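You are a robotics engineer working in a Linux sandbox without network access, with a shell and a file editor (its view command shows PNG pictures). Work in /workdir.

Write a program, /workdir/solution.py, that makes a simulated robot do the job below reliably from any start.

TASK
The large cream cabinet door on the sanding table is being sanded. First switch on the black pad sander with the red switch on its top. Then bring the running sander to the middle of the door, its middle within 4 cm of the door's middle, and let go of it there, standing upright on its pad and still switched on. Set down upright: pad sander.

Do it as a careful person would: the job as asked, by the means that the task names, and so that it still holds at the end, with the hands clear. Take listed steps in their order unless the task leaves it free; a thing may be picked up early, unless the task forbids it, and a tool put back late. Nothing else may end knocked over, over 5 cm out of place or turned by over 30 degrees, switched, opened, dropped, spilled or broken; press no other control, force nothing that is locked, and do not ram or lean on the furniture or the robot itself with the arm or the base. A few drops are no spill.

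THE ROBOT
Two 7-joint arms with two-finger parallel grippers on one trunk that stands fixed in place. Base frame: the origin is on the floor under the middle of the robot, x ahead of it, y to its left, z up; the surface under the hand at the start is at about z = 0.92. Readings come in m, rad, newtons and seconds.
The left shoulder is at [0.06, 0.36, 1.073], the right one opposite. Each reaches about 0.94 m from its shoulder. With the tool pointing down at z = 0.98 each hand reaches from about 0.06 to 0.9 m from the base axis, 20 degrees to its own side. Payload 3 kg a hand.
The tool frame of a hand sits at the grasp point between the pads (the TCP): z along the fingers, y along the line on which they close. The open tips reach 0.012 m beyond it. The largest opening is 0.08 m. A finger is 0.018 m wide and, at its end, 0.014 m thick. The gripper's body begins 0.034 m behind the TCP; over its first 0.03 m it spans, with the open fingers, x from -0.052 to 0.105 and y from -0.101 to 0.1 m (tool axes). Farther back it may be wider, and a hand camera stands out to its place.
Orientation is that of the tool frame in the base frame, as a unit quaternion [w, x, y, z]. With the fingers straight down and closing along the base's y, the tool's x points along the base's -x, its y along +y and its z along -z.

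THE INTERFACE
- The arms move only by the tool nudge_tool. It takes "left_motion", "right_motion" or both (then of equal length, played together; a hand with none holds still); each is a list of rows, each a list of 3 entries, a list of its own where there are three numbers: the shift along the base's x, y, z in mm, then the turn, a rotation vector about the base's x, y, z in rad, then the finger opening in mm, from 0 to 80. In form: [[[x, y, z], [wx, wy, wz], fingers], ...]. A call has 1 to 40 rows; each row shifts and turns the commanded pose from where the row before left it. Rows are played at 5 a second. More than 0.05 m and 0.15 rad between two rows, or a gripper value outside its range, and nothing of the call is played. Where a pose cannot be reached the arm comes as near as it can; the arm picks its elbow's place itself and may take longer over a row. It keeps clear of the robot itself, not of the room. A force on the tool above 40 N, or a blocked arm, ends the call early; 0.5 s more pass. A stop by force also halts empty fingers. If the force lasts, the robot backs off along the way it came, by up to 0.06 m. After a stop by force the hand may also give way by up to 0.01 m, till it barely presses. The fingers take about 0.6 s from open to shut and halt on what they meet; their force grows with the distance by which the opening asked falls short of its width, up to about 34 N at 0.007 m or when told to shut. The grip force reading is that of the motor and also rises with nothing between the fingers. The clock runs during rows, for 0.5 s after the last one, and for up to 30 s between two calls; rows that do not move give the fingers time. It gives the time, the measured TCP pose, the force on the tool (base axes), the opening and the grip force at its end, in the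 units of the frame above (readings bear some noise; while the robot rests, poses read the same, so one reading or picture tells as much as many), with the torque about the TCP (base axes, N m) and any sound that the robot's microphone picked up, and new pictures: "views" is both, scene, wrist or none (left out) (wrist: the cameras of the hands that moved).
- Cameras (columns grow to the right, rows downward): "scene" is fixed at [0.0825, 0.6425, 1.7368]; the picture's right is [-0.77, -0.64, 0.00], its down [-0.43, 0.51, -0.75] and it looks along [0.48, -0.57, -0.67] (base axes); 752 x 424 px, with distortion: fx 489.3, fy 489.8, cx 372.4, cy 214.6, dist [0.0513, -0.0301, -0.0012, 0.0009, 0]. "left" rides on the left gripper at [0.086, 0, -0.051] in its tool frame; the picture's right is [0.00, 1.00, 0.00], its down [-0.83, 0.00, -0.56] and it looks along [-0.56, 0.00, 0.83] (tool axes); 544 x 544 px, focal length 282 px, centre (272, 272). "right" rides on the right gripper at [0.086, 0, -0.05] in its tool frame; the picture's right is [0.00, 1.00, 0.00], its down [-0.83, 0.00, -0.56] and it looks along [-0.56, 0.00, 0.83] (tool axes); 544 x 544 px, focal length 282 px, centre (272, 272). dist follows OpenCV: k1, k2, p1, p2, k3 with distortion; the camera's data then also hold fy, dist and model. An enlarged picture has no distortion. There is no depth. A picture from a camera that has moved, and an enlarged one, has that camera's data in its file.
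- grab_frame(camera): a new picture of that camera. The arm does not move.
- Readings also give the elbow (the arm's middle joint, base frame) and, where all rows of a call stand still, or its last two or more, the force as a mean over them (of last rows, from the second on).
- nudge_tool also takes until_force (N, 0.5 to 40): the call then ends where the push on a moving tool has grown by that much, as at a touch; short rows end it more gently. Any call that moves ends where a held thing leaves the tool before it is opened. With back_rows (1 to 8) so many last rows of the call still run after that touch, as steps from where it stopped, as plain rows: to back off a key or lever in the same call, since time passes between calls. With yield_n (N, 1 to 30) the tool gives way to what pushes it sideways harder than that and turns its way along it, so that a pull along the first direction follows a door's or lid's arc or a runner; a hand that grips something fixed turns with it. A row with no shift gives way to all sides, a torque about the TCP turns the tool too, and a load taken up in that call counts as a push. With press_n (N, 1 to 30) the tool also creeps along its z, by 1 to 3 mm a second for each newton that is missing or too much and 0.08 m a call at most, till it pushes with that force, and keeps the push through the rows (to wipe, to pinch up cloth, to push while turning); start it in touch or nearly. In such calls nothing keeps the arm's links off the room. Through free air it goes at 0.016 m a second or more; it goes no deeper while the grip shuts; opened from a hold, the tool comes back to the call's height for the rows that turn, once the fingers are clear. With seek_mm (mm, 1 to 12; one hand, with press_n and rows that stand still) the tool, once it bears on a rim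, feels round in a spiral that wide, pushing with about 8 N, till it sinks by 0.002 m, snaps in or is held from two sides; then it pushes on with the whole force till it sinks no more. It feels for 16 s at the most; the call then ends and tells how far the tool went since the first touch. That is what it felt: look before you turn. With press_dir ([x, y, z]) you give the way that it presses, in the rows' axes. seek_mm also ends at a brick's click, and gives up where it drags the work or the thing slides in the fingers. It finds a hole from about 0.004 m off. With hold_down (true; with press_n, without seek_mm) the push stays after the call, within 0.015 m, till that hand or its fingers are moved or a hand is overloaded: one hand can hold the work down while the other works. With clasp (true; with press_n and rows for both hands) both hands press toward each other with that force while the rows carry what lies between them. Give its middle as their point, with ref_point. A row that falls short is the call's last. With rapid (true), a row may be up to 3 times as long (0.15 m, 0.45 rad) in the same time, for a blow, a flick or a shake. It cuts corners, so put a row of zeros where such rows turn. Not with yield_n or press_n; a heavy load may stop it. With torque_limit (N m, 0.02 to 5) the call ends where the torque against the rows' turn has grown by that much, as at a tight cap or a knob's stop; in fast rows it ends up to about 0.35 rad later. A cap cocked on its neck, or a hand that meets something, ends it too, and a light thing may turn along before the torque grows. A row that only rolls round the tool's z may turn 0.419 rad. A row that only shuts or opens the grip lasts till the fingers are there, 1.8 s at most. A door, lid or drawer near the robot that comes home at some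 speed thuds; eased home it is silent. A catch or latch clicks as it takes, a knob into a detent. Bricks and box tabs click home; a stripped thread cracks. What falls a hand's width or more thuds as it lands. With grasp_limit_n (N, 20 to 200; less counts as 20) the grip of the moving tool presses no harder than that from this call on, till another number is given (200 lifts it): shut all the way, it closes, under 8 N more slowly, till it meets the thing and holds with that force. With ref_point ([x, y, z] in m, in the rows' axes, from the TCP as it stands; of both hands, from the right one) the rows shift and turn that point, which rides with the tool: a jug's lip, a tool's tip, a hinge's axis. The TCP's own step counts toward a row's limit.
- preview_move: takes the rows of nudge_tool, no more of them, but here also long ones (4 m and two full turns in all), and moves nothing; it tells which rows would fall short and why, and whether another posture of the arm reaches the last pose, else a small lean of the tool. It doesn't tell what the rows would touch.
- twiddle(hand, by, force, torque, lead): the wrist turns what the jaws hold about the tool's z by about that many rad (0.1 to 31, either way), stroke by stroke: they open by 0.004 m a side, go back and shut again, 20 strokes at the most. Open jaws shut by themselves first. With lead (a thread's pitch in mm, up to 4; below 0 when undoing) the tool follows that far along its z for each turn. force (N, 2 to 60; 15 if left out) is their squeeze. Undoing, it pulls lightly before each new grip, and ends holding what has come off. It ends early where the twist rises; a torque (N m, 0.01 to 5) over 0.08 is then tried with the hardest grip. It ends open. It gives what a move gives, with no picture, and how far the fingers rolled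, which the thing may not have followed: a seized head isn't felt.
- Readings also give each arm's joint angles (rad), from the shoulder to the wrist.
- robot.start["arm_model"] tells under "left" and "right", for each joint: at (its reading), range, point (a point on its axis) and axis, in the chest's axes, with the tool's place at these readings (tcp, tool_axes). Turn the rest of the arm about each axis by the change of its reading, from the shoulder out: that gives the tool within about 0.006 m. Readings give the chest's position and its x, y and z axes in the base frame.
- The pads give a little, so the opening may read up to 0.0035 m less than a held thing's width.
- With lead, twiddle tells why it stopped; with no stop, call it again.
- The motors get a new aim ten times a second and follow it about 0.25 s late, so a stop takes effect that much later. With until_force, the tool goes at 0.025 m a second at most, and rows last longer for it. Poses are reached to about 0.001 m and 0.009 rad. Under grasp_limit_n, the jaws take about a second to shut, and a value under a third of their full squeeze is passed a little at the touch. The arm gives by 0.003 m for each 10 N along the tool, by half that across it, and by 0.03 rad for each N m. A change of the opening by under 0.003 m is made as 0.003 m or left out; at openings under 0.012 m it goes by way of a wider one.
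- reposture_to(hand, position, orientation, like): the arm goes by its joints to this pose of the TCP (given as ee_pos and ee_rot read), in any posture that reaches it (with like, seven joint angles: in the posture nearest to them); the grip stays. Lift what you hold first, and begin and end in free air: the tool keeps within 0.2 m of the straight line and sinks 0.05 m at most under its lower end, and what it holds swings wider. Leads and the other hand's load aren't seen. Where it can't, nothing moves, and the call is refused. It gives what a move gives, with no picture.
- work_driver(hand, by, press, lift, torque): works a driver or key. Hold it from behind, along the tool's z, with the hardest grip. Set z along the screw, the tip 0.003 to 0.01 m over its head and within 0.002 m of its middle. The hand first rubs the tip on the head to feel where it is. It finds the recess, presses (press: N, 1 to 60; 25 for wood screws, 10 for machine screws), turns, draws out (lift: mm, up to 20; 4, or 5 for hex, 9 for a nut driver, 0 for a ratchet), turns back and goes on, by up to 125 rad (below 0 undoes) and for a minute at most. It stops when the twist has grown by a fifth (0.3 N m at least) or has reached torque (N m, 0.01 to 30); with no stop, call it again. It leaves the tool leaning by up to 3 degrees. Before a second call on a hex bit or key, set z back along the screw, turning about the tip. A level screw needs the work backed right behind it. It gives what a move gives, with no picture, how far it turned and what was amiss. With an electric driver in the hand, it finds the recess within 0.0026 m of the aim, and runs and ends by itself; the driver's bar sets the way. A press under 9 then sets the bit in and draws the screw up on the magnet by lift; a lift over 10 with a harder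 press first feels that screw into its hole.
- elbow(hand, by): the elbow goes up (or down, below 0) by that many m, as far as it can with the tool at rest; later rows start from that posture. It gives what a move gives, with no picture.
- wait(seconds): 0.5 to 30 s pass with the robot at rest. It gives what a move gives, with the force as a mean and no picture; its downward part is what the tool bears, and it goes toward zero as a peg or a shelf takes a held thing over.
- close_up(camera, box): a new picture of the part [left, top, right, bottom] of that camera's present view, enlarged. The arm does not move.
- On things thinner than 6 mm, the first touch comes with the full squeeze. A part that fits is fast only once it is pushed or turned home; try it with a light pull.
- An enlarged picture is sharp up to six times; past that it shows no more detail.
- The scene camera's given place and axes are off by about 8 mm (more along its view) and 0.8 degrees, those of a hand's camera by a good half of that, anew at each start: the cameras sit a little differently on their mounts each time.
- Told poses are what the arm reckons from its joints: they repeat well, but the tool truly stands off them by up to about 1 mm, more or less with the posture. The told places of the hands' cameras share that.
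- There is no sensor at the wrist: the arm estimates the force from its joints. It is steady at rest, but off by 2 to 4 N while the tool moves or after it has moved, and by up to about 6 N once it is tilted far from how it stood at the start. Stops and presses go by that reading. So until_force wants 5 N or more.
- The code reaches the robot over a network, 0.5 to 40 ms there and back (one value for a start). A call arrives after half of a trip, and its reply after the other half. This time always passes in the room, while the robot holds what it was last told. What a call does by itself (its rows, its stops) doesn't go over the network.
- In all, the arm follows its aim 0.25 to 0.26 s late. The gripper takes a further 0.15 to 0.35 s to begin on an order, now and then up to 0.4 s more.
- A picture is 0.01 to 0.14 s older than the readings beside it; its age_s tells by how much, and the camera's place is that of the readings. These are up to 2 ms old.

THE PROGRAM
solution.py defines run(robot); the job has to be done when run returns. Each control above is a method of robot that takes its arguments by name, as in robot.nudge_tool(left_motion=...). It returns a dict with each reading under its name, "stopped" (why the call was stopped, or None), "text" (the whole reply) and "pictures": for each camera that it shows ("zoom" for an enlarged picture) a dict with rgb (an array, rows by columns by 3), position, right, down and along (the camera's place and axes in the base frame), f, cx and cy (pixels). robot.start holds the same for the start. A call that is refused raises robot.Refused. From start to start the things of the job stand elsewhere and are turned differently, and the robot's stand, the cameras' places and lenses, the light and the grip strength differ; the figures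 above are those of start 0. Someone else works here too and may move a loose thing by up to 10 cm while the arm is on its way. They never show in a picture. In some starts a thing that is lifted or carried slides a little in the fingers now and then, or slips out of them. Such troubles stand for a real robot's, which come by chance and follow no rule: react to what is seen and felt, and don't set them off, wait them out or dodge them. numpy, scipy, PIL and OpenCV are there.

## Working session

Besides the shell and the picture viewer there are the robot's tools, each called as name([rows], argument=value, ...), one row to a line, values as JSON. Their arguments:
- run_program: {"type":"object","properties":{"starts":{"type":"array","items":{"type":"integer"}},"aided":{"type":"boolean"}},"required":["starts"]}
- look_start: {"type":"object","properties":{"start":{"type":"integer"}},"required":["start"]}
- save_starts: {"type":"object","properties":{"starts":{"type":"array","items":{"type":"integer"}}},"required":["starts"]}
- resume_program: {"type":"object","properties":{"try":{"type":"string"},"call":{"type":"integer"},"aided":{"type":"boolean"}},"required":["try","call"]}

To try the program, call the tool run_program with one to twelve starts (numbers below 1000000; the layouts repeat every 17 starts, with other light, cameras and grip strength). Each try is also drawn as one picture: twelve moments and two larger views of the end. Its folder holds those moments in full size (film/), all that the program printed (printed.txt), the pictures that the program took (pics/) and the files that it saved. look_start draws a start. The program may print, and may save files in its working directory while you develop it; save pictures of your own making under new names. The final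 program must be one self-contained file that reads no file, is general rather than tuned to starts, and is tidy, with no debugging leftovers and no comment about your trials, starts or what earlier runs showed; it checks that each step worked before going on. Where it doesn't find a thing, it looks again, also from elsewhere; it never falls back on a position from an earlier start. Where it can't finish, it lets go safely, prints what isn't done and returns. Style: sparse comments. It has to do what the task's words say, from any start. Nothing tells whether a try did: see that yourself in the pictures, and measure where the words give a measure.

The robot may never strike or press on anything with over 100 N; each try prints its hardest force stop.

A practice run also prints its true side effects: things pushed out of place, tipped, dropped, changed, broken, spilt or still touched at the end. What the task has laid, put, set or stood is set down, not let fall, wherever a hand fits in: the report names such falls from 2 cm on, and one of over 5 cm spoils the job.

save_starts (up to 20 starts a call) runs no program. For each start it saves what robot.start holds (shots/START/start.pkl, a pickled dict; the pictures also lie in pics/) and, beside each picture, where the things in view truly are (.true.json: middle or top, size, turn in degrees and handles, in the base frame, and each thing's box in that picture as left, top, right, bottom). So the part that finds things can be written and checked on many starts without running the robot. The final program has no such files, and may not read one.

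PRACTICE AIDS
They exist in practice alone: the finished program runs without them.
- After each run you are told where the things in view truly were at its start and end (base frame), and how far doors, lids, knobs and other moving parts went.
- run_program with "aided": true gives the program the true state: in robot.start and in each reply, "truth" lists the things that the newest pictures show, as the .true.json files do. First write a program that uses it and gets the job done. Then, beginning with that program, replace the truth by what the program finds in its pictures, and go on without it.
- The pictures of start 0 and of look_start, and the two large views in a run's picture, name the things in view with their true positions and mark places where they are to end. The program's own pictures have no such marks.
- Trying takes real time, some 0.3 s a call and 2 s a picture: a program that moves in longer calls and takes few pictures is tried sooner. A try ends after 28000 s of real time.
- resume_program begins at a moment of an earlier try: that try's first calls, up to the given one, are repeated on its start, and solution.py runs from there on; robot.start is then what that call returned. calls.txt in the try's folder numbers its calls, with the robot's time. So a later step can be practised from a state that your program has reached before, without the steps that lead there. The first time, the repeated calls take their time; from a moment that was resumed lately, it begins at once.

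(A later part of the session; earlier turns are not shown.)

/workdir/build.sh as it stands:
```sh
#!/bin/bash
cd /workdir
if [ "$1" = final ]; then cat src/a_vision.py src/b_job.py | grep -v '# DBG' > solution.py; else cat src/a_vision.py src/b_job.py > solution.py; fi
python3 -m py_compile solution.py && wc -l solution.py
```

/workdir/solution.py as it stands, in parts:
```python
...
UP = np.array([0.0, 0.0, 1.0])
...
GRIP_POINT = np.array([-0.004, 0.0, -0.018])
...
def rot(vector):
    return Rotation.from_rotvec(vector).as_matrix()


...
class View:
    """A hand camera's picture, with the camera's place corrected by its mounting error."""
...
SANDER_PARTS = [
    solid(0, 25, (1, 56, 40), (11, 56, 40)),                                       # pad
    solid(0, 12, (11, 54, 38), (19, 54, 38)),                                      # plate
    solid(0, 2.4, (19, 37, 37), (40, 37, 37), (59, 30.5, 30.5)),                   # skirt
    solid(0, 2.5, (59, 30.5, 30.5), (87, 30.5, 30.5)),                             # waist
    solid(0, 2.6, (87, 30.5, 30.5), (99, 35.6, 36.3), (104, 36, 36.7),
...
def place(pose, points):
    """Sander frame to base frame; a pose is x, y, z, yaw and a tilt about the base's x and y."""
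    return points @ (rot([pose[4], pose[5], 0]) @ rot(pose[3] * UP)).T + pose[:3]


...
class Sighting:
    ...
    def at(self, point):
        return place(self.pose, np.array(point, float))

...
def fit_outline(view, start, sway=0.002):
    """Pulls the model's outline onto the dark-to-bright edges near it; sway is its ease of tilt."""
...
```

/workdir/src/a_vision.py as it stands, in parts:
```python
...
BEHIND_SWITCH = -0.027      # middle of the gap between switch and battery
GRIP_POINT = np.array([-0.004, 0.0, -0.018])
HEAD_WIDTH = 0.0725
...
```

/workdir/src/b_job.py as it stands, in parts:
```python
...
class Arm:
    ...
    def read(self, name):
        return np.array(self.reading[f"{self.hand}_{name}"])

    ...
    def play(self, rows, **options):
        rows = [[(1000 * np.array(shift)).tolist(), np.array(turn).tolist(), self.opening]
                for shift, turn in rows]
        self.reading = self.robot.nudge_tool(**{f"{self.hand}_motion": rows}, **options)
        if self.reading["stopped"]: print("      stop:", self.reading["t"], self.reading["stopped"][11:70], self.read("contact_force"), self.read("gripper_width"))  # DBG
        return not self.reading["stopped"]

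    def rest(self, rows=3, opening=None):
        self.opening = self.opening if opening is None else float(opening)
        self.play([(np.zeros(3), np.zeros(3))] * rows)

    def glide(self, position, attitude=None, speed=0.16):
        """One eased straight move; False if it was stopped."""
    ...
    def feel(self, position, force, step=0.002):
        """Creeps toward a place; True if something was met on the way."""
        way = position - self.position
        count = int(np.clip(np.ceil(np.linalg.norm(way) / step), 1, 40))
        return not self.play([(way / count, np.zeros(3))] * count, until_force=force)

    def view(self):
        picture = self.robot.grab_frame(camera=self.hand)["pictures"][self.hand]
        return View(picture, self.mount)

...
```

run_program(starts=[200,201,202,203,204,205,206,207,208,209,210,211])

```text
start 200: the program ran to its end; ended at 86 s after 50 calls; force stops 0; side effects: none; picture: runs/009_start200/film.png
truly, at the start (base frame, m): sander switch middle [0.62, 0.07, 1.062], slid to 0.0 (shut 0.0, open 0.01); pad sander middle [0.62, 0.08, 0.997], turned -90.0 degrees; large cabinet door middle [0.65, -0.166, 0.93], turned -90.0 degrees; sander battery middle [0.62, 0.128, 1.05], turned -90.0 degrees
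truly, at the end (base frame, m): sander switch middle [0.652, -0.172, 1.062], slid to 0.01 (shut 0.0, open 0.01); pad sander middle [0.653, -0.152, 0.997], turned -91.0 degrees; large cabinet door middle [0.65, -0.166, 0.93], turned -90.0 degrees; sander battery middle [0.653, -0.104, 1.05], turned -91.0 degrees
truly, parts that move: sander switch slides from 0 (shut) to 10 (open) mm: 0 at the start, 0 to 10 on the way, 10 at the end
Done: the sander stands in the middle of the door, switched on.

start 201: the program ran to its end; ended at 126 s after 71 calls; force stops 0; side effects: none; picture: runs/009_start201/film.png
truly, at the start (base frame, m): sander switch middle [0.743, 0.186, 1.062], slid to 0.0 (shut 0.0, open 0.01); pad sander middle [0.743, 0.196, 0.997], turned -90.0 degrees; large cabinet door middle [0.773, -0.05, 0.93], turned -90.0 degrees
truly, at the end (base frame, m): sander switch middle [0.773, -0.062, 1.062], slid to 0.01 (shut 0.0, open 0.01); pad sander middle [0.775, -0.042, 0.997], turned -94.0 degrees; large cabinet door middle [0.773, -0.05, 0.93], turned -90.0 degrees; sander battery middle [0.778, 0.006, 1.05], turned -94.0 degrees
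truly, parts that move: sander switch slides from 0 (shut) to 10 (open) mm: 0 at the start, 0 to 10 on the way, 10 at the end
Done: the sander stands in the middle of the door, switched on.

start 202: the program ran to its end; ended at 186 s after 107 calls; force stops 0; side effects: none; picture: runs/009_start202/film.png
truly, at the start (base frame, m): sander switch middle [0.684, 0.086, 1.062], slid to 0.0 (shut 0.0, open 0.01); pad sander middle [0.684, 0.096, 0.997], turned -90.0 degrees; large cabinet door middle [0.714, -0.15, 0.93], turned -90.0 degrees; sander battery middle [0.684, 0.144, 1.05], turned -90.0 degrees
truly, at the end (base frame, m): sander switch middle [0.702, -0.183, 1.062], slid to 0.01 (shut 0.0, open 0.01); pad sander middle [0.706, -0.163, 0.997], turned -100.0 degrees; large cabinet door middle [0.714, -0.15, 0.93], turned -90.0 degrees; sander battery middle [0.714, -0.116, 1.05], turned -100.0 degrees
truly, parts that move: sander switch slides from 0 (shut) to 10 (open) mm: 0 at the start, 0 to 10 on the way, 10 at the end
Looking again: the sander did not come up with the hand.
Looking again: the right arm was stopped on its way.
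Done: the sander stands in the middle of the door, switched on.

start 203: the program ran to its end; ended at 90 s after 52 calls; force stops 0; side effects: none; picture: runs/009_start203/film.png
truly, at the start (base frame, m): sander switch middle [0.684, 0.086, 1.062], slid to 0.0 (shut 0.0, open 0.01); pad sander middle [0.684, 0.096, 0.997], turned -90.0 degrees; large cabinet door middle [0.714, -0.15, 0.93], turned -90.0 degrees; sander battery middle [0.684, 0.144, 1.05], turned -90.0 degrees
truly, at the end (base frame, m): sander switch middle [0.713, -0.172, 1.062], slid to 0.0099 (shut 0.0, open 0.01); pad sander middle [0.713, -0.152, 0.997], turned -90.0 degrees; large cabinet door middle [0.714, -0.15, 0.93], turned -90.0 degrees; sander battery middle [0.713, -0.104, 1.05], turned -90.0 degrees
truly, parts that move: sander switch slides from 0 (shut) to 10 (open) mm: 0 at the start, 0 to 10 on the way, 9.9 at the end
Done: the sander stands in the middle of the door, switched on.

start 204: the program ran to its end; ended at 88 s after 51 calls; force stops 0; side effects: none; picture: runs/009_start204/film.png
truly, at the start (base frame, m): sander switch middle [0.548, 0.186, 1.062], slid to 0.0 (shut 0.0, open 0.01); pad sander middle [0.548, 0.196, 0.997], turned -90.0 degrees; large cabinet door middle [0.578, -0.05, 0.93], turned -90.0 degrees; sander battery middle [0.548, 0.244, 1.05], turned -90.0 degrees
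truly, at the end (base frame, m): sander switch middle [0.572, -0.063, 1.062], slid to 0.01 (shut 0.0, open 0.01); pad sander middle [0.572, -0.043, 0.997], turned -90.0 degrees; large cabinet door middle [0.578, -0.05, 0.93], turned -90.0 degrees; sander battery middle [0.572, 0.005, 1.05], turned -90.0 degrees
truly, parts that move: sander switch slides from 0 (shut) to 10 (open) mm: 0 at the start, 0 to 10 on the way, 10 at the end
Done: the sander stands in the middle of the door, switched on.

start 205: the program ran to its end; ended at 121 s after 69 calls; force stops 0; side effects: none; picture: runs/009_start205/film.png
truly, at the start (base frame, m): sander switch middle [0.5, 0.186, 1.062], slid to 0.0 (shut 0.0, open 0.01); pad sander middle [0.5, 0.196, 0.997], turned -90.0 degrees; large cabinet door middle [0.53, -0.05, 0.93], turned -90.0 degrees; sander battery middle [0.5, 0.244, 1.05], turned -90.0 degrees
truly, at the end (base frame, m): sander switch middle [0.528, -0.064, 1.062], slid to 0.01 (shut 0.0, open 0.01); pad sander middle [0.527, -0.044, 0.997], turned -89.0 degrees; large cabinet door middle [0.53, -0.05, 0.93], turned -90.0 degrees; sander battery middle [0.526, 0.004, 1.05], turned -89.0 degrees
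truly, parts that move: sander switch slides from 0 (shut) to 10 (open) mm: 0 at the start, 0 to 10 on the way, 10 at the end
Done: the sander stands in the middle of the door, switched on.

start 206: the program ran to its end; ended at 249 s after 145 calls; force stops 0; side effects: sander tipped; picture: runs/009_start206/film.png
truly, at the start (base frame, m): sander switch middle [0.62, -0.003, 1.062], slid to 0.0 (shut 0.0, open 0.01); pad sander middle [0.62, 0.007, 0.997], turned -90.0 degrees; large cabinet door middle [0.65, -0.239, 0.93], turned -90.0 degrees; sander battery middle [0.62, 0.055, 1.05], turned -90.0 degrees
truly, at the end (base frame, m): sander switch middle [0.65, -0.12, 1.032], slid to 0.01 (shut 0.0, open 0.01); pad sander middle [0.652, -0.183, 1.005], turned -88.0 degrees; large cabinet door middle [0.65, -0.239, 0.93], turned -90.0 degrees
truly, parts that move: sander switch slides from 0 (shut) to 10 (open) mm: 0 at the start, 0 to 10 on the way, 10 at the end
Not done: standing it in the middle of the door (no standing sander is to be seen).

start 207: the program ran to its end; ended at 90 s after 52 calls; force stops 0; side effects: none; picture: runs/009_start207/film.png
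truly, at the start (base frame, m): sander switch middle [0.62, 0.188, 1.062], slid to 0.0 (shut 0.0, open 0.01); pad sander middle [0.62, 0.198, 0.997], turned -90.0 degrees; large cabinet door middle [0.65, -0.048, 0.93], turned -90.0 degrees; sander battery middle [0.62, 0.246, 1.05], turned -90.0 degrees
truly, at the end (base frame, m): sander switch middle [0.652, -0.076, 1.062], slid to 0.01 (shut 0.0, open 0.01); pad sander middle [0.652, -0.056, 0.997], turned -90.0 degrees; large cabinet door middle [0.65, -0.048, 0.93], turned -90.0 degrees; sander battery middle [0.653, -0.008, 1.05], turned -90.0 degrees
truly, parts that move: sander switch slides from 0 (shut) to 10 (open) mm: 0 at the start, 0 to 10 on the way, 10 at the end
Done: the sander stands in the middle of the door, switched on.

start 208: the program ran to its end; ended at 93 s after 52 calls; force stops 0; side effects: none; picture: runs/009_start208/film.png
truly, at the start (base frame, m): sander switch middle [0.72, 0.117, 1.062], slid to 0.0 (shut 0.0, open 0.01); pad sander middle [0.72, 0.127, 0.997], turned -90.0 degrees; large cabinet door middle [0.75, -0.119, 0.93], turned -90.0 degrees; sander battery middle [0.72, 0.175, 1.05], turned -90.0 degrees
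truly, at the end (base frame, m): sander switch middle [0.752, -0.158, 1.062], slid to 0.01 (shut 0.0, open 0.01); pad sander middle [0.753, -0.138, 0.997], turned -90.0 degrees; large cabinet door middle [0.75, -0.119, 0.93], turned -90.0 degrees; sander battery middle [0.753, -0.09, 1.05], turned -90.0 degrees
truly, parts that move: sander switch slides from 0 (shut) to 10 (open) mm: 0 at the start, 0 to 10 on the way, 10 at the end
Done: the sander stands in the middle of the door, switched on.

start 209: the program ran to its end; ended at 82 s after 45 calls; force stops 0; side effects: none; picture: runs/009_start209/film.png
truly, at the start (base frame, m): sander switch middle [0.62, -0.024, 1.062], slid to 0.0 (shut 0.0, open 0.01); pad sander middle [0.62, -0.014, 0.997], turned -90.0 degrees; large cabinet door middle [0.65, -0.26, 0.93], turned -90.0 degrees; sander battery middle [0.62, 0.034, 1.05], turned -90.0 degrees
truly, at the end (base frame, m): sander switch middle [0.647, -0.281, 1.062], slid to 0.01 (shut 0.0, open 0.01); pad sander middle [0.647, -0.261, 0.997], turned -90.0 degrees; large cabinet door middle [0.65, -0.26, 0.93], turned -90.0 degrees; sander battery middle [0.647, -0.213, 1.05], turned -90.0 degrees
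truly, parts that move: sander switch slides from 0 (shut) to 10 (open) mm: 0 at the start, 0 to 10 on the way, 10 at the end
Done: the sander stands in the middle of the door, switched on.

start 210: the program ran to its end; ended at 119 s after 68 calls; force stops 0; side effects: none; picture: runs/009_start210/film.png
truly, at the start (base frame, m): sander switch middle [0.62, 0.18, 1.062], slid to 0.0 (shut 0.0, open 0.01); pad sander middle [0.62, 0.19, 0.997], turned -90.0 degrees; large cabinet door middle [0.65, -0.056, 0.93], turned -90.0 degrees; sander battery middle [0.62, 0.238, 1.05], turned -90.0 degrees
truly, at the end (base frame, m): sander switch middle [0.649, -0.074, 1.062], slid to 0.01 (shut 0.0, open 0.01); pad sander middle [0.649, -0.054, 0.997], turned -90.0 degrees; large cabinet door middle [0.65, -0.056, 0.93], turned -90.0 degrees; sander battery middle [0.649, -0.006, 1.05], turned -90.0 degrees
truly, parts that move: sander switch slides from 0 (shut) to 10 (open) mm: 0 at the start, 0 to 10 on the way, 10 at the end
Done: the sander stands in the middle of the door, switched on.

start 211: the program ran to its end; ended at 89 s after 52 calls; force stops 0; side effects: none; picture: runs/009_start211/film.png
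truly, at the start (base frame, m): sander switch middle [0.62, 0.046, 1.062], slid to 0.0 (shut 0.0, open 0.01); pad sander middle [0.62, 0.056, 0.997], turned -90.0 degrees; large cabinet door middle [0.65, -0.19, 0.93], turned -90.0 degrees; sander battery middle [0.62, 0.104, 1.05], turned -90.0 degrees
truly, at the end (base frame, m): sander switch middle [0.649, -0.206, 1.062], slid to 0.01 (shut 0.0, open 0.01); pad sander middle [0.65, -0.186, 0.997], turned -90.0 degrees; large cabinet door middle [0.65, -0.19, 0.93], turned -90.0 degrees; sander battery middle [0.65, -0.138, 1.05], turned -90.0 degrees
truly, parts that move: sander switch slides from 0 (shut) to 10 (open) mm: 0 at the start, 0 to 10 on the way, 10 at the end
Done: the sander stands in the middle of the door, switched on.
```

```bash
cd /workdir; ls runs/009_start206; cat runs/009_start206/log.txt; echo; echo ---202; cat runs/009_start202/log.txt
```

```text
calls.txt
film
film.png
log.txt
pics
printed.txt
solution.py
   look right 7.0 [ 618.1   -9.1 1058.1] [-90.    0.3   0.1] m 0.97 slide 0.8
   look right 9.4 [ 618.3   -9.5 1058.2] [-89.9   0.4   0.3] m 0.95 slide 0.4
   look right 12.5 [ 618.7   -9.7 1058.3] [-90.    0.7   0.1] m 0.92 slide 0.8
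   look right 15.1 [ 618.6   -9.  1057.7] [-90.4   1.2  -0.1] m 0.93 slide 0.6
      mount [ 0.4  0.6 -0.7] 0.4
   look right 16.6 [ 619.   -10.4 1060. ] [-90.4   0.5  -0.1] m 0.89 slide 0.6
      stop: 23.5 row 15 (right hand): the force on the tool changed by as mu [1.1 0.3 2.4] 0.0
      touch [ 0.6194 -0.0047  1.0778] -1.2
      pushed [6.1890e-01 3.0000e-04 1.0739e+00] [0.8 3.5 1. ]
   survey right 37.2 [ 622.2   -7.8 1057.8] [-90.2   0.   -0. ] m 0.94 slide 10.6
      door [ 0.648     -0.2316869  0.941    ] (90, 0.98, [0.87, 0.95, 0.87, 0.79])
   carry right [ 0.25 -0.    1.57] [ 0.026 -0.241 -0.   ]
   look right 43.7 [ 618.7  -15.3 1059.7] [-90.4   0.2  -0.1] m 0.94 slide 10.8
   look right 45.0 [ 619.2  -16.1 1059.5] [-90.4   0.4   0. ] m 0.93 slide 10.2
      grip [ 0.6193 -0.0121  1.0428] 0.0725 26.8 [-0.05  0.08  0.  ]
      lifted 1.0505 11.8 0.0725 [-0.13  0.15  0.01]
      carried [ 0.6481 -0.2452  1.0576] 11.6 0.0725
      stop: 61.8 row 6 (right hand): the force on the tool changed by as muc [ 0.3  0.7 -7.7] 0.0725
      load 10.6 1.0537
      load 2.5 1.0536
      load -1.2 1.0535
   survey right 78.2 [ 654.5 -277.6 1052.7] [-90.9   0.1   0. ] m 0.99 slide 11.3
      door [ 0.648      -0.23339733  0.941     ] (90, 0.97, [0.85, 0.96, 0.88, 0.78])
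   carry right [ 0.25 -0.    1.55] [-0.007  0.027 -0.   ]
   look right 84.0 [ 648.6 -280.8 1059.7] [-90.7   0.3  -0.2] m 0.95 slide 10.5
   look right 85.2 [ 648.8 -281.6 1059.3] [-90.6   0.5  -0. ] m 0.92 slide 10.3
      grip [ 0.6486 -0.2782  1.041 ] 0.0725 27.2 [-0.09  0.29  0.09]
      lifted 1.0535 7.9 0.0725 [-0.04  0.33  0.04]
      carried [ 0.6474 -0.2482  1.0537] 1.4 0.0725
      load 1.1 1.0537
   survey right 107.4 [ 654.5 -291.1 1053.3] [-90.5   0.1   0. ] m 0.97 slide 11.0
      door [ 0.648     -0.2313978  0.941    ] (90, 0.98, [0.85, 0.94, 0.85, 0.78])
   carry right [ 0.25 -0.    1.56] [-0.007  0.043 -0.   ]
   look right 113.1 [ 648.7 -294.2 1059.5] [-90.7   0.2  -0.2] m 0.95 slide 10.7
   look right 114.3 [ 649.1 -295.  1059.4] [-90.7   0.5  -0.1] m 0.94 slide 10.0
      grip [ 0.6494 -0.2906  1.0406] 0.0725 26.8 [0.02 0.25 0.03]
      lifted 1.0517 10.0 0.0725 [ 0.04  0.22 -0.04]
      carried [ 0.6481 -0.2441  1.0523] 9.5 0.0725
      stop: 127.8 row 4 (right hand): the force on the tool changed by as muc [ 1.2 -0.5 -7.8] 0.0725
      load 9.2 1.0516
      load 0.6 1.0515
   survey right 140.4 [ 653.8 -277.8 1054.2] [-91.1   0.1   0. ] m 0.99 slide 10.9
      door [ 0.648      -0.23319638  0.941     ] (90, 0.98, [0.84, 0.97, 0.88, 0.78])
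   carry right [ 0.25 -0.    1.55] [-0.006  0.027 -0.   ]
   look right 146.4 [ 648.6 -281.4 1059.4] [-90.7   0.3  -0.2] m 0.94 slide 10.9
   look right 147.7 [ 648.9 -282.3 1059.5] [-90.7   0.5  -0. ] m 0.93 slide 10.4
      grip [ 0.6487 -0.2781  1.042 ] 0.0725 27.1 [-0.01  0.09  0.1 ]
      lifted 1.0502 10.2 0.0725 [ 0.    0.18 -0.02]
      carried [ 0.648  -0.2476  1.058 ] -0.4 0.0725
      load -0.7 1.058
   survey right 169.3 [ 653.2 -307.  1054.8] [-91.2   0.1   0. ] m 0.99 slide 11.3
      door [ 0.648      -0.23109162  0.941     ] (90, 0.98, [0.87, 0.93, 0.87, 0.79])
   carry right [ 0.25 -0.01  1.55] [-0.006  0.059 -0.   ]
   look right 175.4 [ 648.1 -310.2 1059.4] [-91.1   0.3  -0.1] m 0.94 slide 10.7
   look right 176.6 [ 648.3 -310.8 1059.6] [-91.1   0.5   0. ] m 0.92 slide 10.3
      grip [ 0.6478 -0.3074  1.0418] 0.0725 27.2 [ 0.    0.14 -0.04]
      lifted 1.0503 9.5 0.0725 [-0.05  0.11 -0.11]
      carried [ 0.648  -0.2452  1.0584] -2.1 0.0725
      load -1.9 1.0583
   survey right 198.5 None
      door [ 0.648      -0.23259609  0.941     ] (90, 0.88, [0.85, 0.96, 0.88, 0.78])
   survey right 200.8 None
      door [ 0.648      -0.23379221  0.941     ] (90, 0.87, [0.88, 0.94, 0.88, 0.81])
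   survey right 204.0 None
      door [ 0.648      -0.23049209  0.941     ] (90, 0.88, [0.84, 0.94, 0.89, 0.77])
   survey left 209.5 None
      door None False
   survey left 213.0 None
      door None False
   survey right 218.6 None
      door [ 0.652      -0.23339572  0.941     ] (90, 0.86, [0.88, 0.97, 0.85, 0.79])
   survey right 221.6 None
      door [ 0.652      -0.23409661  0.941     ] (90, 0.88, [0.78, 0.96, 0.85, 0.78])
   survey left 227.1 None
      door None False
   survey left 230.4 None
      door None False
   survey right 235.6 None
      door [ 0.648      -0.23719044  0.941     ] (90, 0.89, [0.85, 0.95, 0.86, 0.81])
   survey right 239.1 None
      door [ 0.648      -0.23009368  0.941     ] (90, 0.9, [0.85, 0.94, 0.84, 0.82])
   survey left 245.6 None
      door None False
   survey left 248.7 None
      door None False
Not done: standing it in the middle of the door (no standing sander is to be seen).

---202
   look left 7.3 [ 685.2   81.4 1061.1] [-90.2   0.3   0.4] m 0.97 slide 0.4
   look left 9.8 [ 685.3   80.7 1060. ] [-90.2   0.2   0.4] m 0.94 slide 0.1
   look left 12.6 [ 685.3   80.2 1060.4] [-90.2  -0.    0.3] m 0.93 slide 0.0
   look left 15.3 [ 684.    79.6 1060.7] [-90.4  -0.2  -0. ] m 0.97 slide -0.1
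      mount [-0.4 -0.7 -1.5] 0.4
   look left 16.6 [ 683.5   80.7 1061.7] [-90.5  -0.1   0. ] m 0.92 slide -0.3
      stop: 23.7 row 15 (left hand): the force on the tool changed by as muc [-1.1  1.5  2.3] 0.0
      touch [0.6837 0.0865 1.0793] -1.3
      pushed [0.6836 0.0913 1.0753] [-0.5  4.4  1. ]
   survey right 40.4 [ 682.1   76.4 1061.4] [-90.4   0.   -0. ] m 0.92 slide 10.1
      door [ 0.708  -0.1479  0.941 ] (90, 0.93, [0.87, 0.81, 0.9, 0.81])
   carry right [ 0.25 -0.    1.56] [ 0.026 -0.241 -0.   ]
   look right 44.9 [ 682.3   74.9 1062.1] [-90.1   0.2   0.4] m 0.96 slide 10.7
   look right 47.4 [ 681.3   76.1 1062.2] [-90.4   0.3   0.5] m 0.96 slide 10.5
   look right 50.5 [ 683.9   74.3 1063.1] [-90.3  -0.1   0. ] m 0.93 slide 10.9
   look right 53.1 [ 685.6   75.5 1063.4] [-90.7   0.   -0.5] m 0.93 slide 10.8
      mount [1.9 0.2 3.6] 0.5
   look right 54.6 [ 684.1   78.3 1058.9] [-90.7   2.3  -0.5] m 0.79 slide 9.6
      grip [0.6843 0.0835 1.0413] 0.0726 24.4 [ 0.05 -0.11 -0.09]
      lifted 1.0528 12.2 0.0725 [ 0.3   0.05 -0.11]
      carried [ 0.7068 -0.1626  1.0531] 10.5 0.0725
      stop: 72.6 row 4 (right hand): the force on the tool changed by as muc [-0.5 -2.  -5.5] 0.0725
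      load 9.9 1.0529
      load 1.5 1.0528
      load -1.8 1.0526
   survey right 89.1 [ 707.4 -206.4 1056.3] [-91.8   0.1   0. ] m 0.98 slide 10.3
      door [ 0.712      -0.14766187  0.941     ] (90, 0.91, [0.87, 0.87, 0.83, 0.85])
   carry right [ 0.25 -0.01  1.54] [ 0.004  0.042 -0.   ]
   look right 95.1 [ 706.7 -206.7 1060.4] [-92.    0.   -0.6] m 0.94 slide 10.4
   look right 96.5 [ 706.6 -206.7 1060.3] [-91.9   0.1  -0.5] m 0.93 slide 10.2
      grip [ 0.7066 -0.2026  1.0416] 0.0726 24.1 [0.08 0.14 0.  ]
      lifted 1.0565 -1.3 0.0691 [ 0.04 -0.17 -0.14]
Looking again: the sander did not come up with the hand.
      load -1.3 1.0565
   survey right 119.2 [ 706.3 -216.  1056.5] [-92.9   0.1   0. ] m 0.99 slide 10.8
      door [ 0.708      -0.14853389  0.941     ] (90, 0.9, [0.87, 0.88, 0.9, 0.83])
   carry right [ 0.25 -0.01  1.52] [ 0.001  0.05  -0.   ]
   look right 125.2 [ 706.1 -216.  1060.3] [-93.    0.   -0.5] m 0.94 slide 10.5
   look right 126.5 [ 705.7 -216.3 1060.3] [-93.    0.1  -0.5] m 0.94 slide 10.2
      grip [ 0.7055 -0.2134  1.0421] 0.0725 23.9 [ 0.06 -0.1   0.03]
      lifted 1.0532 10.1 0.0725 [0.16 0.07 0.04]
      stop: 138.0 row 5 (right hand): the held thing left the tool; the comma [ 1.9 -2.1  3.3] 0.0634
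Looking again: the right arm was stopped on its way.
      load 0.6 1.0535
   survey right 148.9 [ 699.2 -202.8 1056.9] [-99.9   0.    0. ] m 0.97 slide 10.4
      door [ 0.708      -0.14885899  0.941     ] (90, 0.91, [0.86, 0.87, 0.89, 0.81])
   carry right [ 0.25 -0.04  1.4 ] [ 0.006  0.037 -0.   ]
   look right 154.1 [ 698.3 -202.5 1060.5] [-100.7   -0.    -0.6] m 0.94 slide 10.5
   look right 155.3 [ 698.1 -202.9 1060.3] [-100.5    0.    -0.5] m 0.93 slide 10.1
      grip [ 0.7001 -0.1988  1.0434] 0.0726 23.9 [-0.04  0.06 -0.07]
      lifted 1.0534 11.4 0.0726 [ 0.04 -0.02 -0.03]
      carried [ 0.7058 -0.1621  1.0547] 9.1 0.0726
      stop: 169.8 row 7 (right hand): the force on the tool changed by as muc [ 1.9 -1.6 -3.6] 0.0726
      load 6.9 1.0505
      load 2.4 1.0502
      load -1.9 1.05
   survey right 185.6 [ 704.2 -179.8 1056.2] [-100.2    0.     0. ] m 0.96 slide 10.3
      door [ 0.712      -0.14884085  0.941     ] (90, 0.91, [0.86, 0.88, 0.84, 0.87])
Done: the sander stands in the middle of the door, switched on.
```

View /workdir/runs/009_start206/film.png

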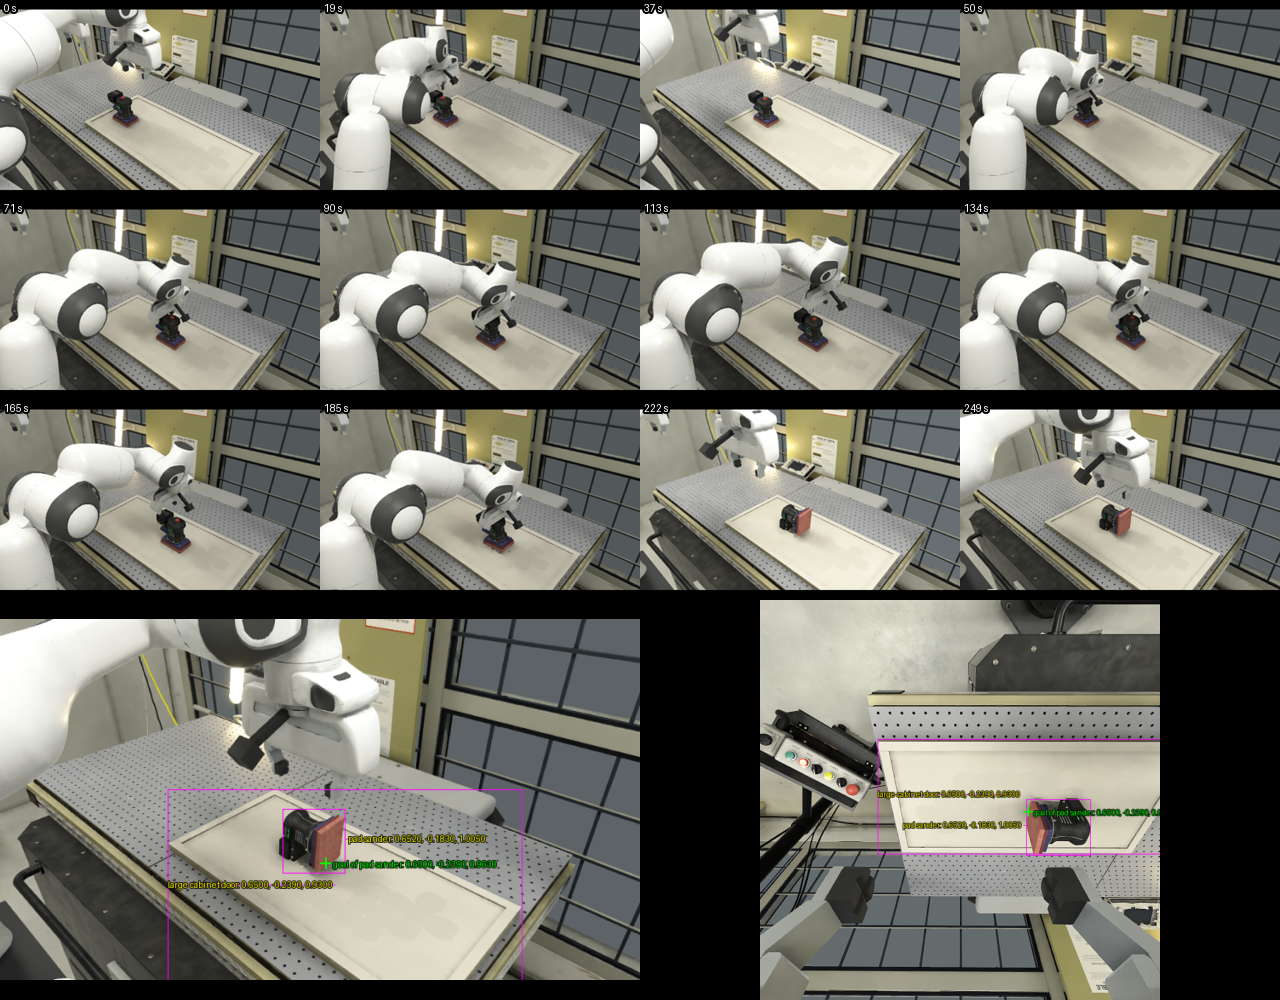

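```bash
cd /workdir; cat > tmp/inhand2.py <<'E'
import sys, json, re, glob, numpy as np, cv2
sys.path.insert(0,'/workdir')
from solution import *
from PIL import Image
def load(p):
    d=json.load(open(p[:-4]+'.json')); d['rgb']=np.array(Image.open(p).convert('RGB')); return d
num=lambda s:np.array([float(x) for x in re.findall(r'-?\d+\.?\d*(?:e[-+]\d+)?',s)])
for run in sorted(glob.glob(sys.argv[1])):
    pics=[p for p in sorted(glob.glob(run+'/pics/*.png')) if not p.split('/')[-1].startswith('000')]
    i=0; mount={'left':np.zeros(3),'right':np.zeros(3)}
    for line in open(run+'/log.txt'):
        w=line.split()
        if w[0] in('look','survey'): i+=1; hand=w[1]; 
        if w[0]=='look' and 'None' not in w[3]: yaw=np.radians(num(line.split('[')[2])[0])
        if w[0]=='mount': mount[hand]=mount[hand]+num(line)[:3]/1000
        if w[0]=='grip': g=num(line)[4]; gz=num(line)[2]
        if w[0]=='carry': att=num(line.split('[')[1])
        if w[0]=='carried':
            tcp=num(line)[:3]; ld=num(line)[3]; v=View(load(pics[i]),mount[hand]); i+=1
            best=None
            for pitch in (0,0.15,0.3,0.45):
                R=rot([-pitch,0,0])@rot(yaw*UP)
                pose=np.array([*(tcp-R@GRIP_POINT),yaw,-pitch,0])
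                s=fit_outline(v,pose,sway=0.2); s=fit_outline(v,s.pose,sway=0.2)
                if best is None or s.match>best.match: best=s
            s=best
            print(run[-3:],hand,att,'grip',g,'lift',round(1000*(tcp[2]-gz)),'load',ld,(1000*(s.at(GRIP_POINT)-tcp)).round(1),np.degrees(s.pose[3:]).round(1),round(s.match,2),'low',place(s.pose,SANDER_PARTS[0])[:,2].min().round(4),pics[i-1][-13:])
E
python3 tmp/inhand2.py 'runs/009_*'
```

```text
200 right [ 0.25 -0.    1.57] grip 32.7 lift 11 load 10.6 [1.9 1.1 0.8] [-90.3  -0.2   0.6] 0.92 low 0.9497 051_right.png
201 left [ 0.   -0.   -1.58] grip 22.8 lift 11 load 8.8 [3.  2.3 1.8] [-91.7 -10.5   4. ] 1.0 low 0.9416 /045_left.png
201 right [ 0.38 -0.12  1.53] grip 22.8 lift 13 load -3.1 [  1.7   2.1 -12.2] [-94.4  -0.1   0.2] 0.89 low 0.9369 082_right.png
202 right [ 0.25 -0.    1.56] grip 24.4 lift 12 load 10.5 [ 0.8  1.2 -0.7] [-91.8 -17.    0.2] 0.71 low 0.9376 051_right.png
202 right [ 0.25 -0.04  1.4 ] grip 23.9 lift 11 load 9.1 [ 1.2  1.8 -0.5] [-100.8   -8.9    2.2] 0.77 low 0.9429 118_right.png
203 right [0.25 0.   1.57] grip 40.9 lift 11 load 12.4 [-0.6 -3.5  3.1] [-91.3   5.3  -1.7] 0.81 low 0.9467 051_right.png
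204 right [ 0.25 -0.    1.57] grip 34.5 lift 12 load 11.6 [ 0.5 -3.   3.1] [-90.9   5.1  -1.2] 0.83 low 0.9481 052_right.png
205 right [ 0.25 -0.    1.57] grip 35.8 lift 16 load -4.5 [  0.7  21.7 -14.5] [-89.2   0.3  -0.2] 0.88 low 0.938 052_right.png
205 right [0.25 0.   1.59] grip 35.7 lift 11 load 8.9 [2.4 0.2 0.6] [-88.3   0.6   0.3] 0.93 low 0.949 075_right.png
206 right [ 0.25 -0.    1.57] grip 26.8 lift 15 load 11.6 [ 1.   2.  -2.4] [-90.2 -12.6   0.5] 0.83 low 0.9421 042_right.png
206 right [ 0.25 -0.    1.55] grip 27.2 lift 13 load 1.4 [ 1.3  4.5 -2. ] [-90.4 -18.9   0.3] 0.73 low 0.9364 071_right.png
206 right [ 0.25 -0.    1.56] grip 26.8 lift 12 load 9.5 [ 1.2  2.7 -0.3] [-90.5 -14.8  -0.4] 0.78 low 0.9379 091_right.png
206 right [ 0.25 -0.    1.55] grip 27.1 lift 16 load -0.4 [ 1.2  4.6 -5.2] [-90.9 -26.7   0.1] 0.61 low 0.9364 115_right.png
206 right [ 0.25 -0.01  1.55] grip 27.2 lift 17 load -2.1 [ 1.1  8.7 -5.5] [-90.5 -34.   -1.4] 0.7 low 0.9368 135_right.png
207 right [ 0.25 -0.    1.57] grip 28.1 lift 11 load 9.6 [ 2.4  2.2 -0.4] [-90.4  -9.1   1.3] 0.89 low 0.9411 052_right.png
208 right [0.38 0.   1.58] grip 40.2 lift 12 load 12.1 [ 0.9 -1.4  1.5] [-90.2  -3.3  -0.9] 0.8 low 0.9474 051_right.png
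209 right [0.25 0.   1.58] grip 28.9 lift 11 load 10.7 [ 0.7 -1.3  0.5] [-89.8  -3.1  -2.4] 0.91 low 0.9469 042_right.png
210 right [ 0.25 -0.    1.57] grip 33.8 lift 12 load 0.1 [ -0.1  15.3 -11.9] [-90.3   0.3  -0.2] 0.92 low 0.9377 051_right.png
210 right [0.25 0.   1.57] grip 32.4 lift 12 load 10.5 [ 1.3 -2.4  1.1] [-90.3   0.6  -0.1] 0.87 low 0.949 073_right.png
211 right [0.25 0.   1.57] grip 39.8 lift 10 load 7.9 [ 1.2 -0.3  0.3] [-90.5   0.1   0.1] 0.93 low 0.9494 051_right.png
```

```bash
cd /workdir; sed -i 's/GRIP_POINT = np.array(\[-0.004, 0.0, -0.018\])/GRIP_POINT = np.array([-0.014, 0.0, -0.018])/' src/a_vision.py; ./build.sh; python3 -c "
from PIL import Image
ims=[Image.open(f'runs/009_start206/pics/{n}') for n in sorted(__import__('os').listdir('runs/009_start206/pics')) if n.endswith('right.png')]
W=Image.new('RGB',(1088,544))
W.paste(ims[1].crop((136,60,408,332)).resize((544,544)),(0,0)); W.paste(ims[2].crop((136,60,408,332)).resize((544,544)),(544,0))
W.save('tmp/m.png')"
```

```text
711 solution.py
```

run_program(starts=[206,202,207,201])

```text
start 206: the program ran to its end; ended at 79 s after 45 calls; force stops 0; side effects: none; picture: runs/010_start206/film.png
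truly, at the start (base frame, m): sander switch middle [0.62, -0.003, 1.062], slid to 0.0 (shut 0.0, open 0.01); pad sander middle [0.62, 0.007, 0.997], turned -90.0 degrees; large cabinet door middle [0.65, -0.239, 0.93], turned -90.0 degrees; sander battery middle [0.62, 0.055, 1.05], turned -90.0 degrees
truly, at the end (base frame, m): sander switch middle [0.649, -0.252, 1.062], slid to 0.01 (shut 0.0, open 0.01); pad sander middle [0.649, -0.232, 0.997], turned -90.0 degrees; large cabinet door middle [0.65, -0.239, 0.93], turned -90.0 degrees; sander battery middle [0.649, -0.184, 1.05], turned -90.0 degrees
truly, parts that move: sander switch slides from 0 (shut) to 10 (open) mm: 0 at the start, 0 to 10 on the way, 10 at the end
Done: the sander stands in the middle of the door, switched on.

start 202: the program ran to its end; ended at 120 s after 69 calls; force stops 0; side effects: none; picture: runs/010_start202/film.png
truly, at the start (base frame, m): sander switch middle [0.684, 0.086, 1.062], slid to 0.0 (shut 0.0, open 0.01); pad sander middle [0.684, 0.096, 0.997], turned -90.0 degrees; large cabinet door middle [0.714, -0.15, 0.93], turned -90.0 degrees; sander battery middle [0.684, 0.144, 1.05], turned -90.0 degrees
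truly, at the end (base frame, m): sander switch middle [0.708, -0.174, 1.062], slid to 0.01 (shut 0.0, open 0.01); pad sander middle [0.708, -0.154, 0.997], turned -89.0 degrees; large cabinet door middle [0.714, -0.15, 0.93], turned -90.0 degrees; sander battery middle [0.707, -0.106, 1.05], turned -89.0 degrees
truly, parts that move: sander switch slides from 0 (shut) to 10 (open) mm: 0 at the start, 0 to 10 on the way, 10 at the end
Looking again: the sander did not come up with the hand.
Done: the sander stands in the middle of the door, switched on.

start 207: the program ran to its end; ended at 90 s after 52 calls; force stops 0; side effects: none; picture: runs/010_start207/film.png
truly, at the start (base frame, m): sander switch middle [0.62, 0.188, 1.062], slid to 0.0 (shut 0.0, open 0.01); pad sander middle [0.62, 0.198, 0.997], turned -90.0 degrees; large cabinet door middle [0.65, -0.048, 0.93], turned -90.0 degrees; sander battery middle [0.62, 0.246, 1.05], turned -90.0 degrees
truly, at the end (base frame, m): sander switch middle [0.648, -0.058, 1.062], slid to 0.01 (shut 0.0, open 0.01); pad sander middle [0.649, -0.038, 0.997], turned -91.0 degrees; large cabinet door middle [0.65, -0.048, 0.93], turned -90.0 degrees; sander battery middle [0.649, 0.01, 1.05], turned -91.0 degrees
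truly, parts that move: sander switch slides from 0 (shut) to 10 (open) mm: 0 at the start, 0 to 10 on the way, 10 at the end
Done: the sander stands in the middle of the door, switched on.

start 201: the program ran to its end; ended at 129 s after 71 calls; force stops 0; side effects: none; picture: runs/010_start201/film.png
truly, at the start (base frame, m): sander switch middle [0.743, 0.186, 1.062], slid to 0.0 (shut 0.0, open 0.01); pad sander middle [0.743, 0.196, 0.997], turned -90.0 degrees; large cabinet door middle [0.773, -0.05, 0.93], turned -90.0 degrees
truly, at the end (base frame, m): sander switch middle [0.772, -0.074, 1.062], slid to 0.0093 (shut 0.0, open 0.01); pad sander middle [0.774, -0.055, 0.997], turned -98.0 degrees; large cabinet door middle [0.773, -0.05, 0.93], turned -90.0 degrees; sander battery middle [0.781, -0.007, 1.05], turned -98.0 degrees
truly, parts that move: sander switch slides from 0 (shut) to 10 (open) mm: 0 at the start, 0 to 10 on the way, 9.3 at the end
Done: the sander stands in the middle of the door, switched on.
```

```bash
cd /workdir; python3 tmp/inhand2.py 'runs/010_*'; grep -h -E "grip|lifted" runs/010_*/log.txt
```

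```text
201 left [ 0.   -0.   -1.58] grip 23.1 lift 14 load -1.3 [  2.8   7.9 -12.8] [-95.3   0.3   1.3] 0.84 low 0.939 /045_left.png
201 right [ 0.49 -0.14  1.48] grip 22.7 lift 13 load 10.6 [ 2.7  3.8 -2.4] [-97.3  -9.1   0. ] 0.64 low 0.9413 075_right.png
202 right [0.25 0.   1.58] grip 23.0 lift 10 load 8.8 [0.8 0.6 0.8] [-89.5  -4.5   0.4] 0.9 low 0.9461 075_right.png
206 right [ 0.25 -0.    1.57] grip 26.9 lift 12 load 10.4 [ 0.8 -1.8  1.6] [-90.4   1.2  -0.7] 0.88 low 0.9491 042_right.png
207 right [ 0.25 -0.    1.56] grip 27.7 lift 11 load 9.6 [ 1.4 -3.6  0.8] [-90.5   0.   -0.6] 0.89 low 0.9496 051_right.png
      grip [0.7434 0.1927 1.0432] 0.0722 23.1 [0.12 0.24 0.13]
      lifted 1.0535 9.0 0.0722 [0.24 0.02 0.04]
      grip [0.7642 0.094  1.0404] 0.0735 22.7 [-0.01  0.1   0.12]
      lifted 1.053 10.6 0.0725 [-0.05  0.09  0.06]
      grip [0.6849 0.0916 1.0427] 0.0723 23.9 [ 0.12 -0.23 -0.08]
      lifted 1.0574 -5.1 0.0677 [ 0.01  0.07 -0.11]
      grip [0.6845 0.0871 1.0422] 0.0725 23.0 [ 0.08 -0.07 -0.04]
      lifted 1.0527 9.3 0.0723 [0.1  0.11 0.07]
      grip [ 0.6192 -0.0014  1.0415] 0.0724 26.9 [-0.05  0.09  0.04]
      lifted 1.0515 10.7 0.0724 [-0.11  0.15  0.04]
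      grip [0.6202 0.1932 1.0419] 0.0722 27.7 [-0.18 -0.17  0.19]
      lifted 1.0535 8.6 0.0722 [-0.04  0.    0.05]
```

View /workdir/tmp/m.png

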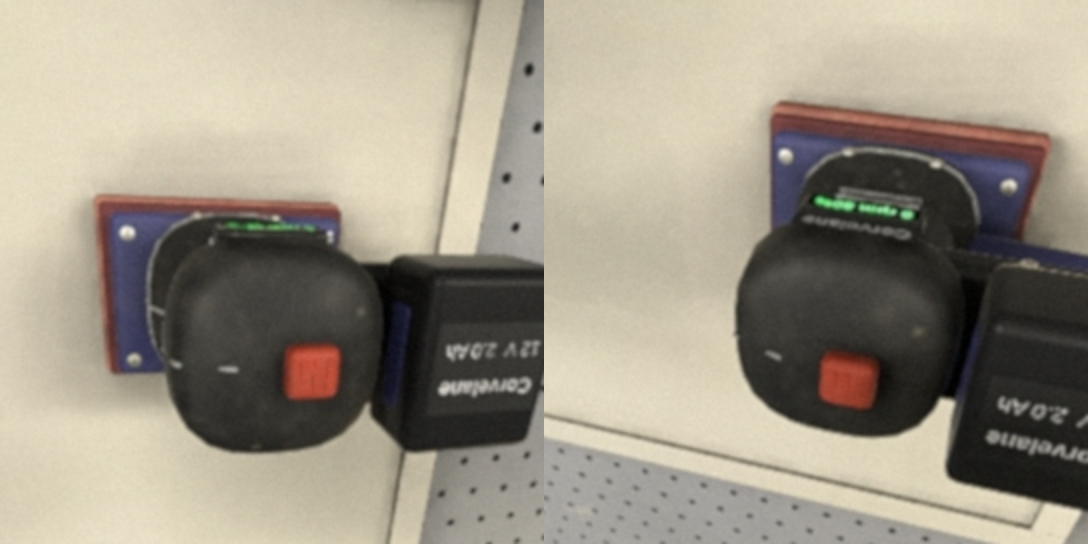

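```bash
cd /workdir; cat runs/010_start206/calls.txt | tail -22 | tr '\n' ';'; cat runs/010_start206/log.txt | tail -12
cat src/a_vision.py src/b_job.py | grep -v '# DBG' | sed '/^def run(robot)/,$d' > tmp/lib.py
cat tmp/lib.py - > solution.py <<'E'
def run(robot):
    robot.start.setdefault("chest position",[0,0,1.073]); robot.start.setdefault("arm_model",{"right":{"point":[[0.06,-0.36,0]]}})
    arm=Arm(robot,"right"); arm.opening=62.5; arm.free_force=0.0; arm.mount=np.array([0.4,0.6,-0.7])/1000
    def rep(tag):
        v=arm.view(); best=None; tcp=arm.position
        for pitch in (0,0.15,0.3,0.45):
            R=rot([-pitch,0,0])@rot(-1.57*UP)
            s=fit_outline(v,np.array([*(tcp-R@GRIP_POINT),-1.57,-pitch,0]),sway=0.2); s=fit_outline(v,s.pose,sway=0.2)
            if best is None or s.match>best.match: best=s
        print(tag,arm.reading["t"],tcp,arm.read("contact_force"),arm.read("gripper_width"),(1000*(best.at(GRIP_POINT)-tcp)).round(1),np.degrees(best.pose[3:]).round(1),round(best.match,2),(arm.reading["stopped"] or "")[:80])
    arm.rest(); rep("start")
    for trial,(back,press) in enumerate(((0.0,4),(0.035,4),(0.05,2))):
        arm.feel(arm.position-0.02*UP,6,step=0.0015); arm.rest(); rep("touch")
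        if back:
            arm.glide(arm.position-0.003*UP)
            arm.glide(arm.position+[0,back,0.007],speed=0.03); rep("dragged back")
        arm.play([([0,0,0],[0,0,0])]*4+[([0,-0.003,0],[0,0,0])]*10+[([0,0,0],[0,0,0])]*3,press_n=press,press_dir=[0,0,-1]); rep("landed")
        if trial==0: print(arm.reading["text"][:900])
        arm.rest(); print("   rest",arm.position,arm.read("contact_force"))
        arm.glide(arm.position+0.014*UP,speed=0.02); rep("up")
E
```

```text
24 43.8 s grab_frame;25 45.0 s nudge_tool;26 45.0 s grab_frame;27 46.5 s nudge_tool;28 50.2 s nudge_tool;29 52.5 s nudge_tool;30 53.8 s nudge_tool;31 54.9 s nudge_tool;32 59.0 s nudge_tool;33 59.0 s grab_frame;34 60.2 s nudge_tool;35 63.1 s nudge_tool;36 64.2 s nudge_tool;37 65.3 s nudge_tool;38 66.4 s nudge_tool;39 67.5 s nudge_tool;40 68.6 s nudge_tool;41 71.5 s nudge_tool;42 73.6 s nudge_tool;43 74.7 s nudge_tool;44 79.2 s nudge_tool;45 79.2 s grab_frame;   look right 43.8 [ 618.9  -14.6 1059.5] [-90.5   0.3  -0.1] m 0.91 slide 10.8
   look right 45.0 [ 619.4  -15.5 1059.8] [-90.4   0.4  -0. ] m 0.93 slide 10.6
      grip [ 0.6192 -0.0014  1.0415] 0.0724 26.9 [-0.05  0.09  0.04]
      lifted 1.0515 10.7 0.0724 [-0.11  0.15  0.04]
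      carried [ 0.6475 -0.2365  1.0534] 10.4 0.0724
      stop: 63.1 row 12 (right hand): the force on the tool changed by as mu [ 1.2  0.6 -8.5] 0.0724
      load 10.5 1.0417
      load 2.9 1.0417
      load -1.1 1.0416
   survey right 79.2 [ 653.4 -246.4 1054.5] [-90.6   0.1   0. ] m 0.98 slide 10.8
      door [ 0.652      -0.23073531  0.941     ] (90, 0.98, [0.87, 0.93, 0.81, 0.83])
Done: the sander stands in the middle of the door, switched on.
```

resume_program(try="010_start206", call=32)

```text
start 206: the program ran to its end; ended at 114 s after 32 calls; force stops 0; side effects: sander is still touched; picture: runs/011_start206/film.png
truly, at the start (base frame, m): sander switch middle [0.62, -0.003, 1.062], slid to 0.0 (shut 0.0, open 0.01); pad sander middle [0.62, 0.007, 0.997], turned -90.0 degrees; large cabinet door middle [0.65, -0.239, 0.93], turned -90.0 degrees; sander battery middle [0.62, 0.055, 1.05], turned -90.0 degrees
truly, at the end (base frame, m): sander switch middle [0.649, -0.257, 1.076], slid to 0.01 (shut 0.0, open 0.01); pad sander middle [0.649, -0.238, 1.011], turned -90.0 degrees; large cabinet door middle [0.65, -0.239, 0.93], turned -90.0 degrees; sander battery middle [0.65, -0.189, 1.063], turned -90.0 degrees
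truly, parts that move: sander switch slides from 0 (shut) to 10 (open) mm: 0 at the start, 0 to 10 on the way, 10 at the end
start 60.1 [ 0.6476 -0.2363  1.0533] [ 0.4  0.7 -8.9] 0.0724 [ 0.1 -2.2  1.2] [-90.4   1.2  -0.6] 0.89 
touch 65.4 [ 0.648  -0.2358  1.0416] [ 0.8  0.9 -8.2] 0.0724 [ 0.2 -2.4  1.4] [-90.5   1.1  -0.6] 0.88 
landed 70.9 [ 0.648  -0.267   1.0418] [ 1.9 -0.6 -5.9] 0.0724 [-0.3 -2.   1. ] [-90.6   1.1  -0.5] 0.87 
t: 70.9
left_ee_pos: [0.4, 0.4203, 1.3495]
left_ee_rot: [0.0, 0.0, 1.0, 0.0]
left_contact_force: [-0.7, 0.0, -0.2]
left_mean force: [-0.67, 0.04, -0.23]
left_torque: [-0.02, 0.03, -0.1]
left_gripper_width: 0.08
left_grip_force: 0.0
left_joint angles: [0.208, -0.578, -0.232, 1.881, -0.131, 1.822, -0.021]
left_elbow: [-0.039, 0.3999, 1.381]
right_ee_pos: [0.648, -0.267, 1.0418]
right_ee_rot: [0.087, -0.699, 0.704, 0.089]
right_contact_force: [1.9, -0.6, -5.9]
right_mean force: [1.6, -0.16, -5.87]
right_torque: [0.06, 0.33, 0.18]
right_gripper_width: 0.0724
right_grip_force: 27.0
right_joint angles: [-0.047, 0.159, 0.147, 1.96, 0.267, 1.018, -1.604]
right_elbow: [0.1912, -0.3539, 1.3721]
right joints allow a turn about the tool's z of: [3.665, -2.094]
chest position: [0.0002, 0.0001, 1.0731]
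chest axes: [[1.0, 0.0, -0.0001], [0.0, 1.0, 0.0001], [0.0001, -0.0001, 1.0]]
   rest [ 0.6479 -0.2668  1.0418] [ 1.9 -0.7 -6.1]
up 74.8 [ 0.6478 -0.2666  1.0549] [ 0.5  0.4 -9.9] 0.0724 [ 0.1 -2.5  1.1] [-90.6   1.   -0.7] 0.87 
touch 80.3 [ 0.6477 -0.2661  1.0415] [ 0.7  0.  -7.9] 0.0724 [ 0.3 -2.3  1.5] [-90.5   1.1  -0.4] 0.87 
dragged back 84.2 [ 0.6482 -0.2312  1.0453] [ 1.6 -1.  -9.4] 0.0724 [-0.4 -3.1  4. ] [-90.5   4.   -0.5] 0.84 
landed 89.7 [ 0.6483 -0.2612  1.0416] [ 1.1  1.  -6.4] 0.0724 [ 0.3 -2.5  1.4] [-91.2   1.4  -0.6] 0.83 
   rest [ 0.6482 -0.2609  1.0416] [ 0.6  1.1 -5.4]
up 93.6 [ 0.6476 -0.261   1.0544] [ 0.5  0.2 -9.9] 0.0724 [-0.1 -3.   3.8] [-90.7   4.   -0.5] 0.84 
touch 99.1 [ 0.648  -0.2608  1.0417] [-0.2 -0.6 -8.1] 0.0724 [ 0.4 -2.4  1.3] [-90.7   1.   -0.4] 0.86 
dragged back 104.4 [ 0.648  -0.2112  1.0457] [ 1.2 -0.3 -9.8] 0.0723 [ 0.  -3.   3.4] [-90.7   3.8  -0.5] 0.83 
landed 109.8 [ 0.6483 -0.2408  1.0419] [ 0.9  0.6 -7.9] 0.0723 [ 0.8 -2.7  1.9] [-92.8   1.9  -1.2] 0.77 
   rest [ 0.6483 -0.2408  1.0419] [ 0.8  0.7 -8. ]
up 114.1 [ 0.648  -0.2414  1.0552] [ 0.7 -0.7 -9.8] 0.0723 [ 0.4 -2.5  1.7] [-91.7   0.6  -0.8] 0.75
```

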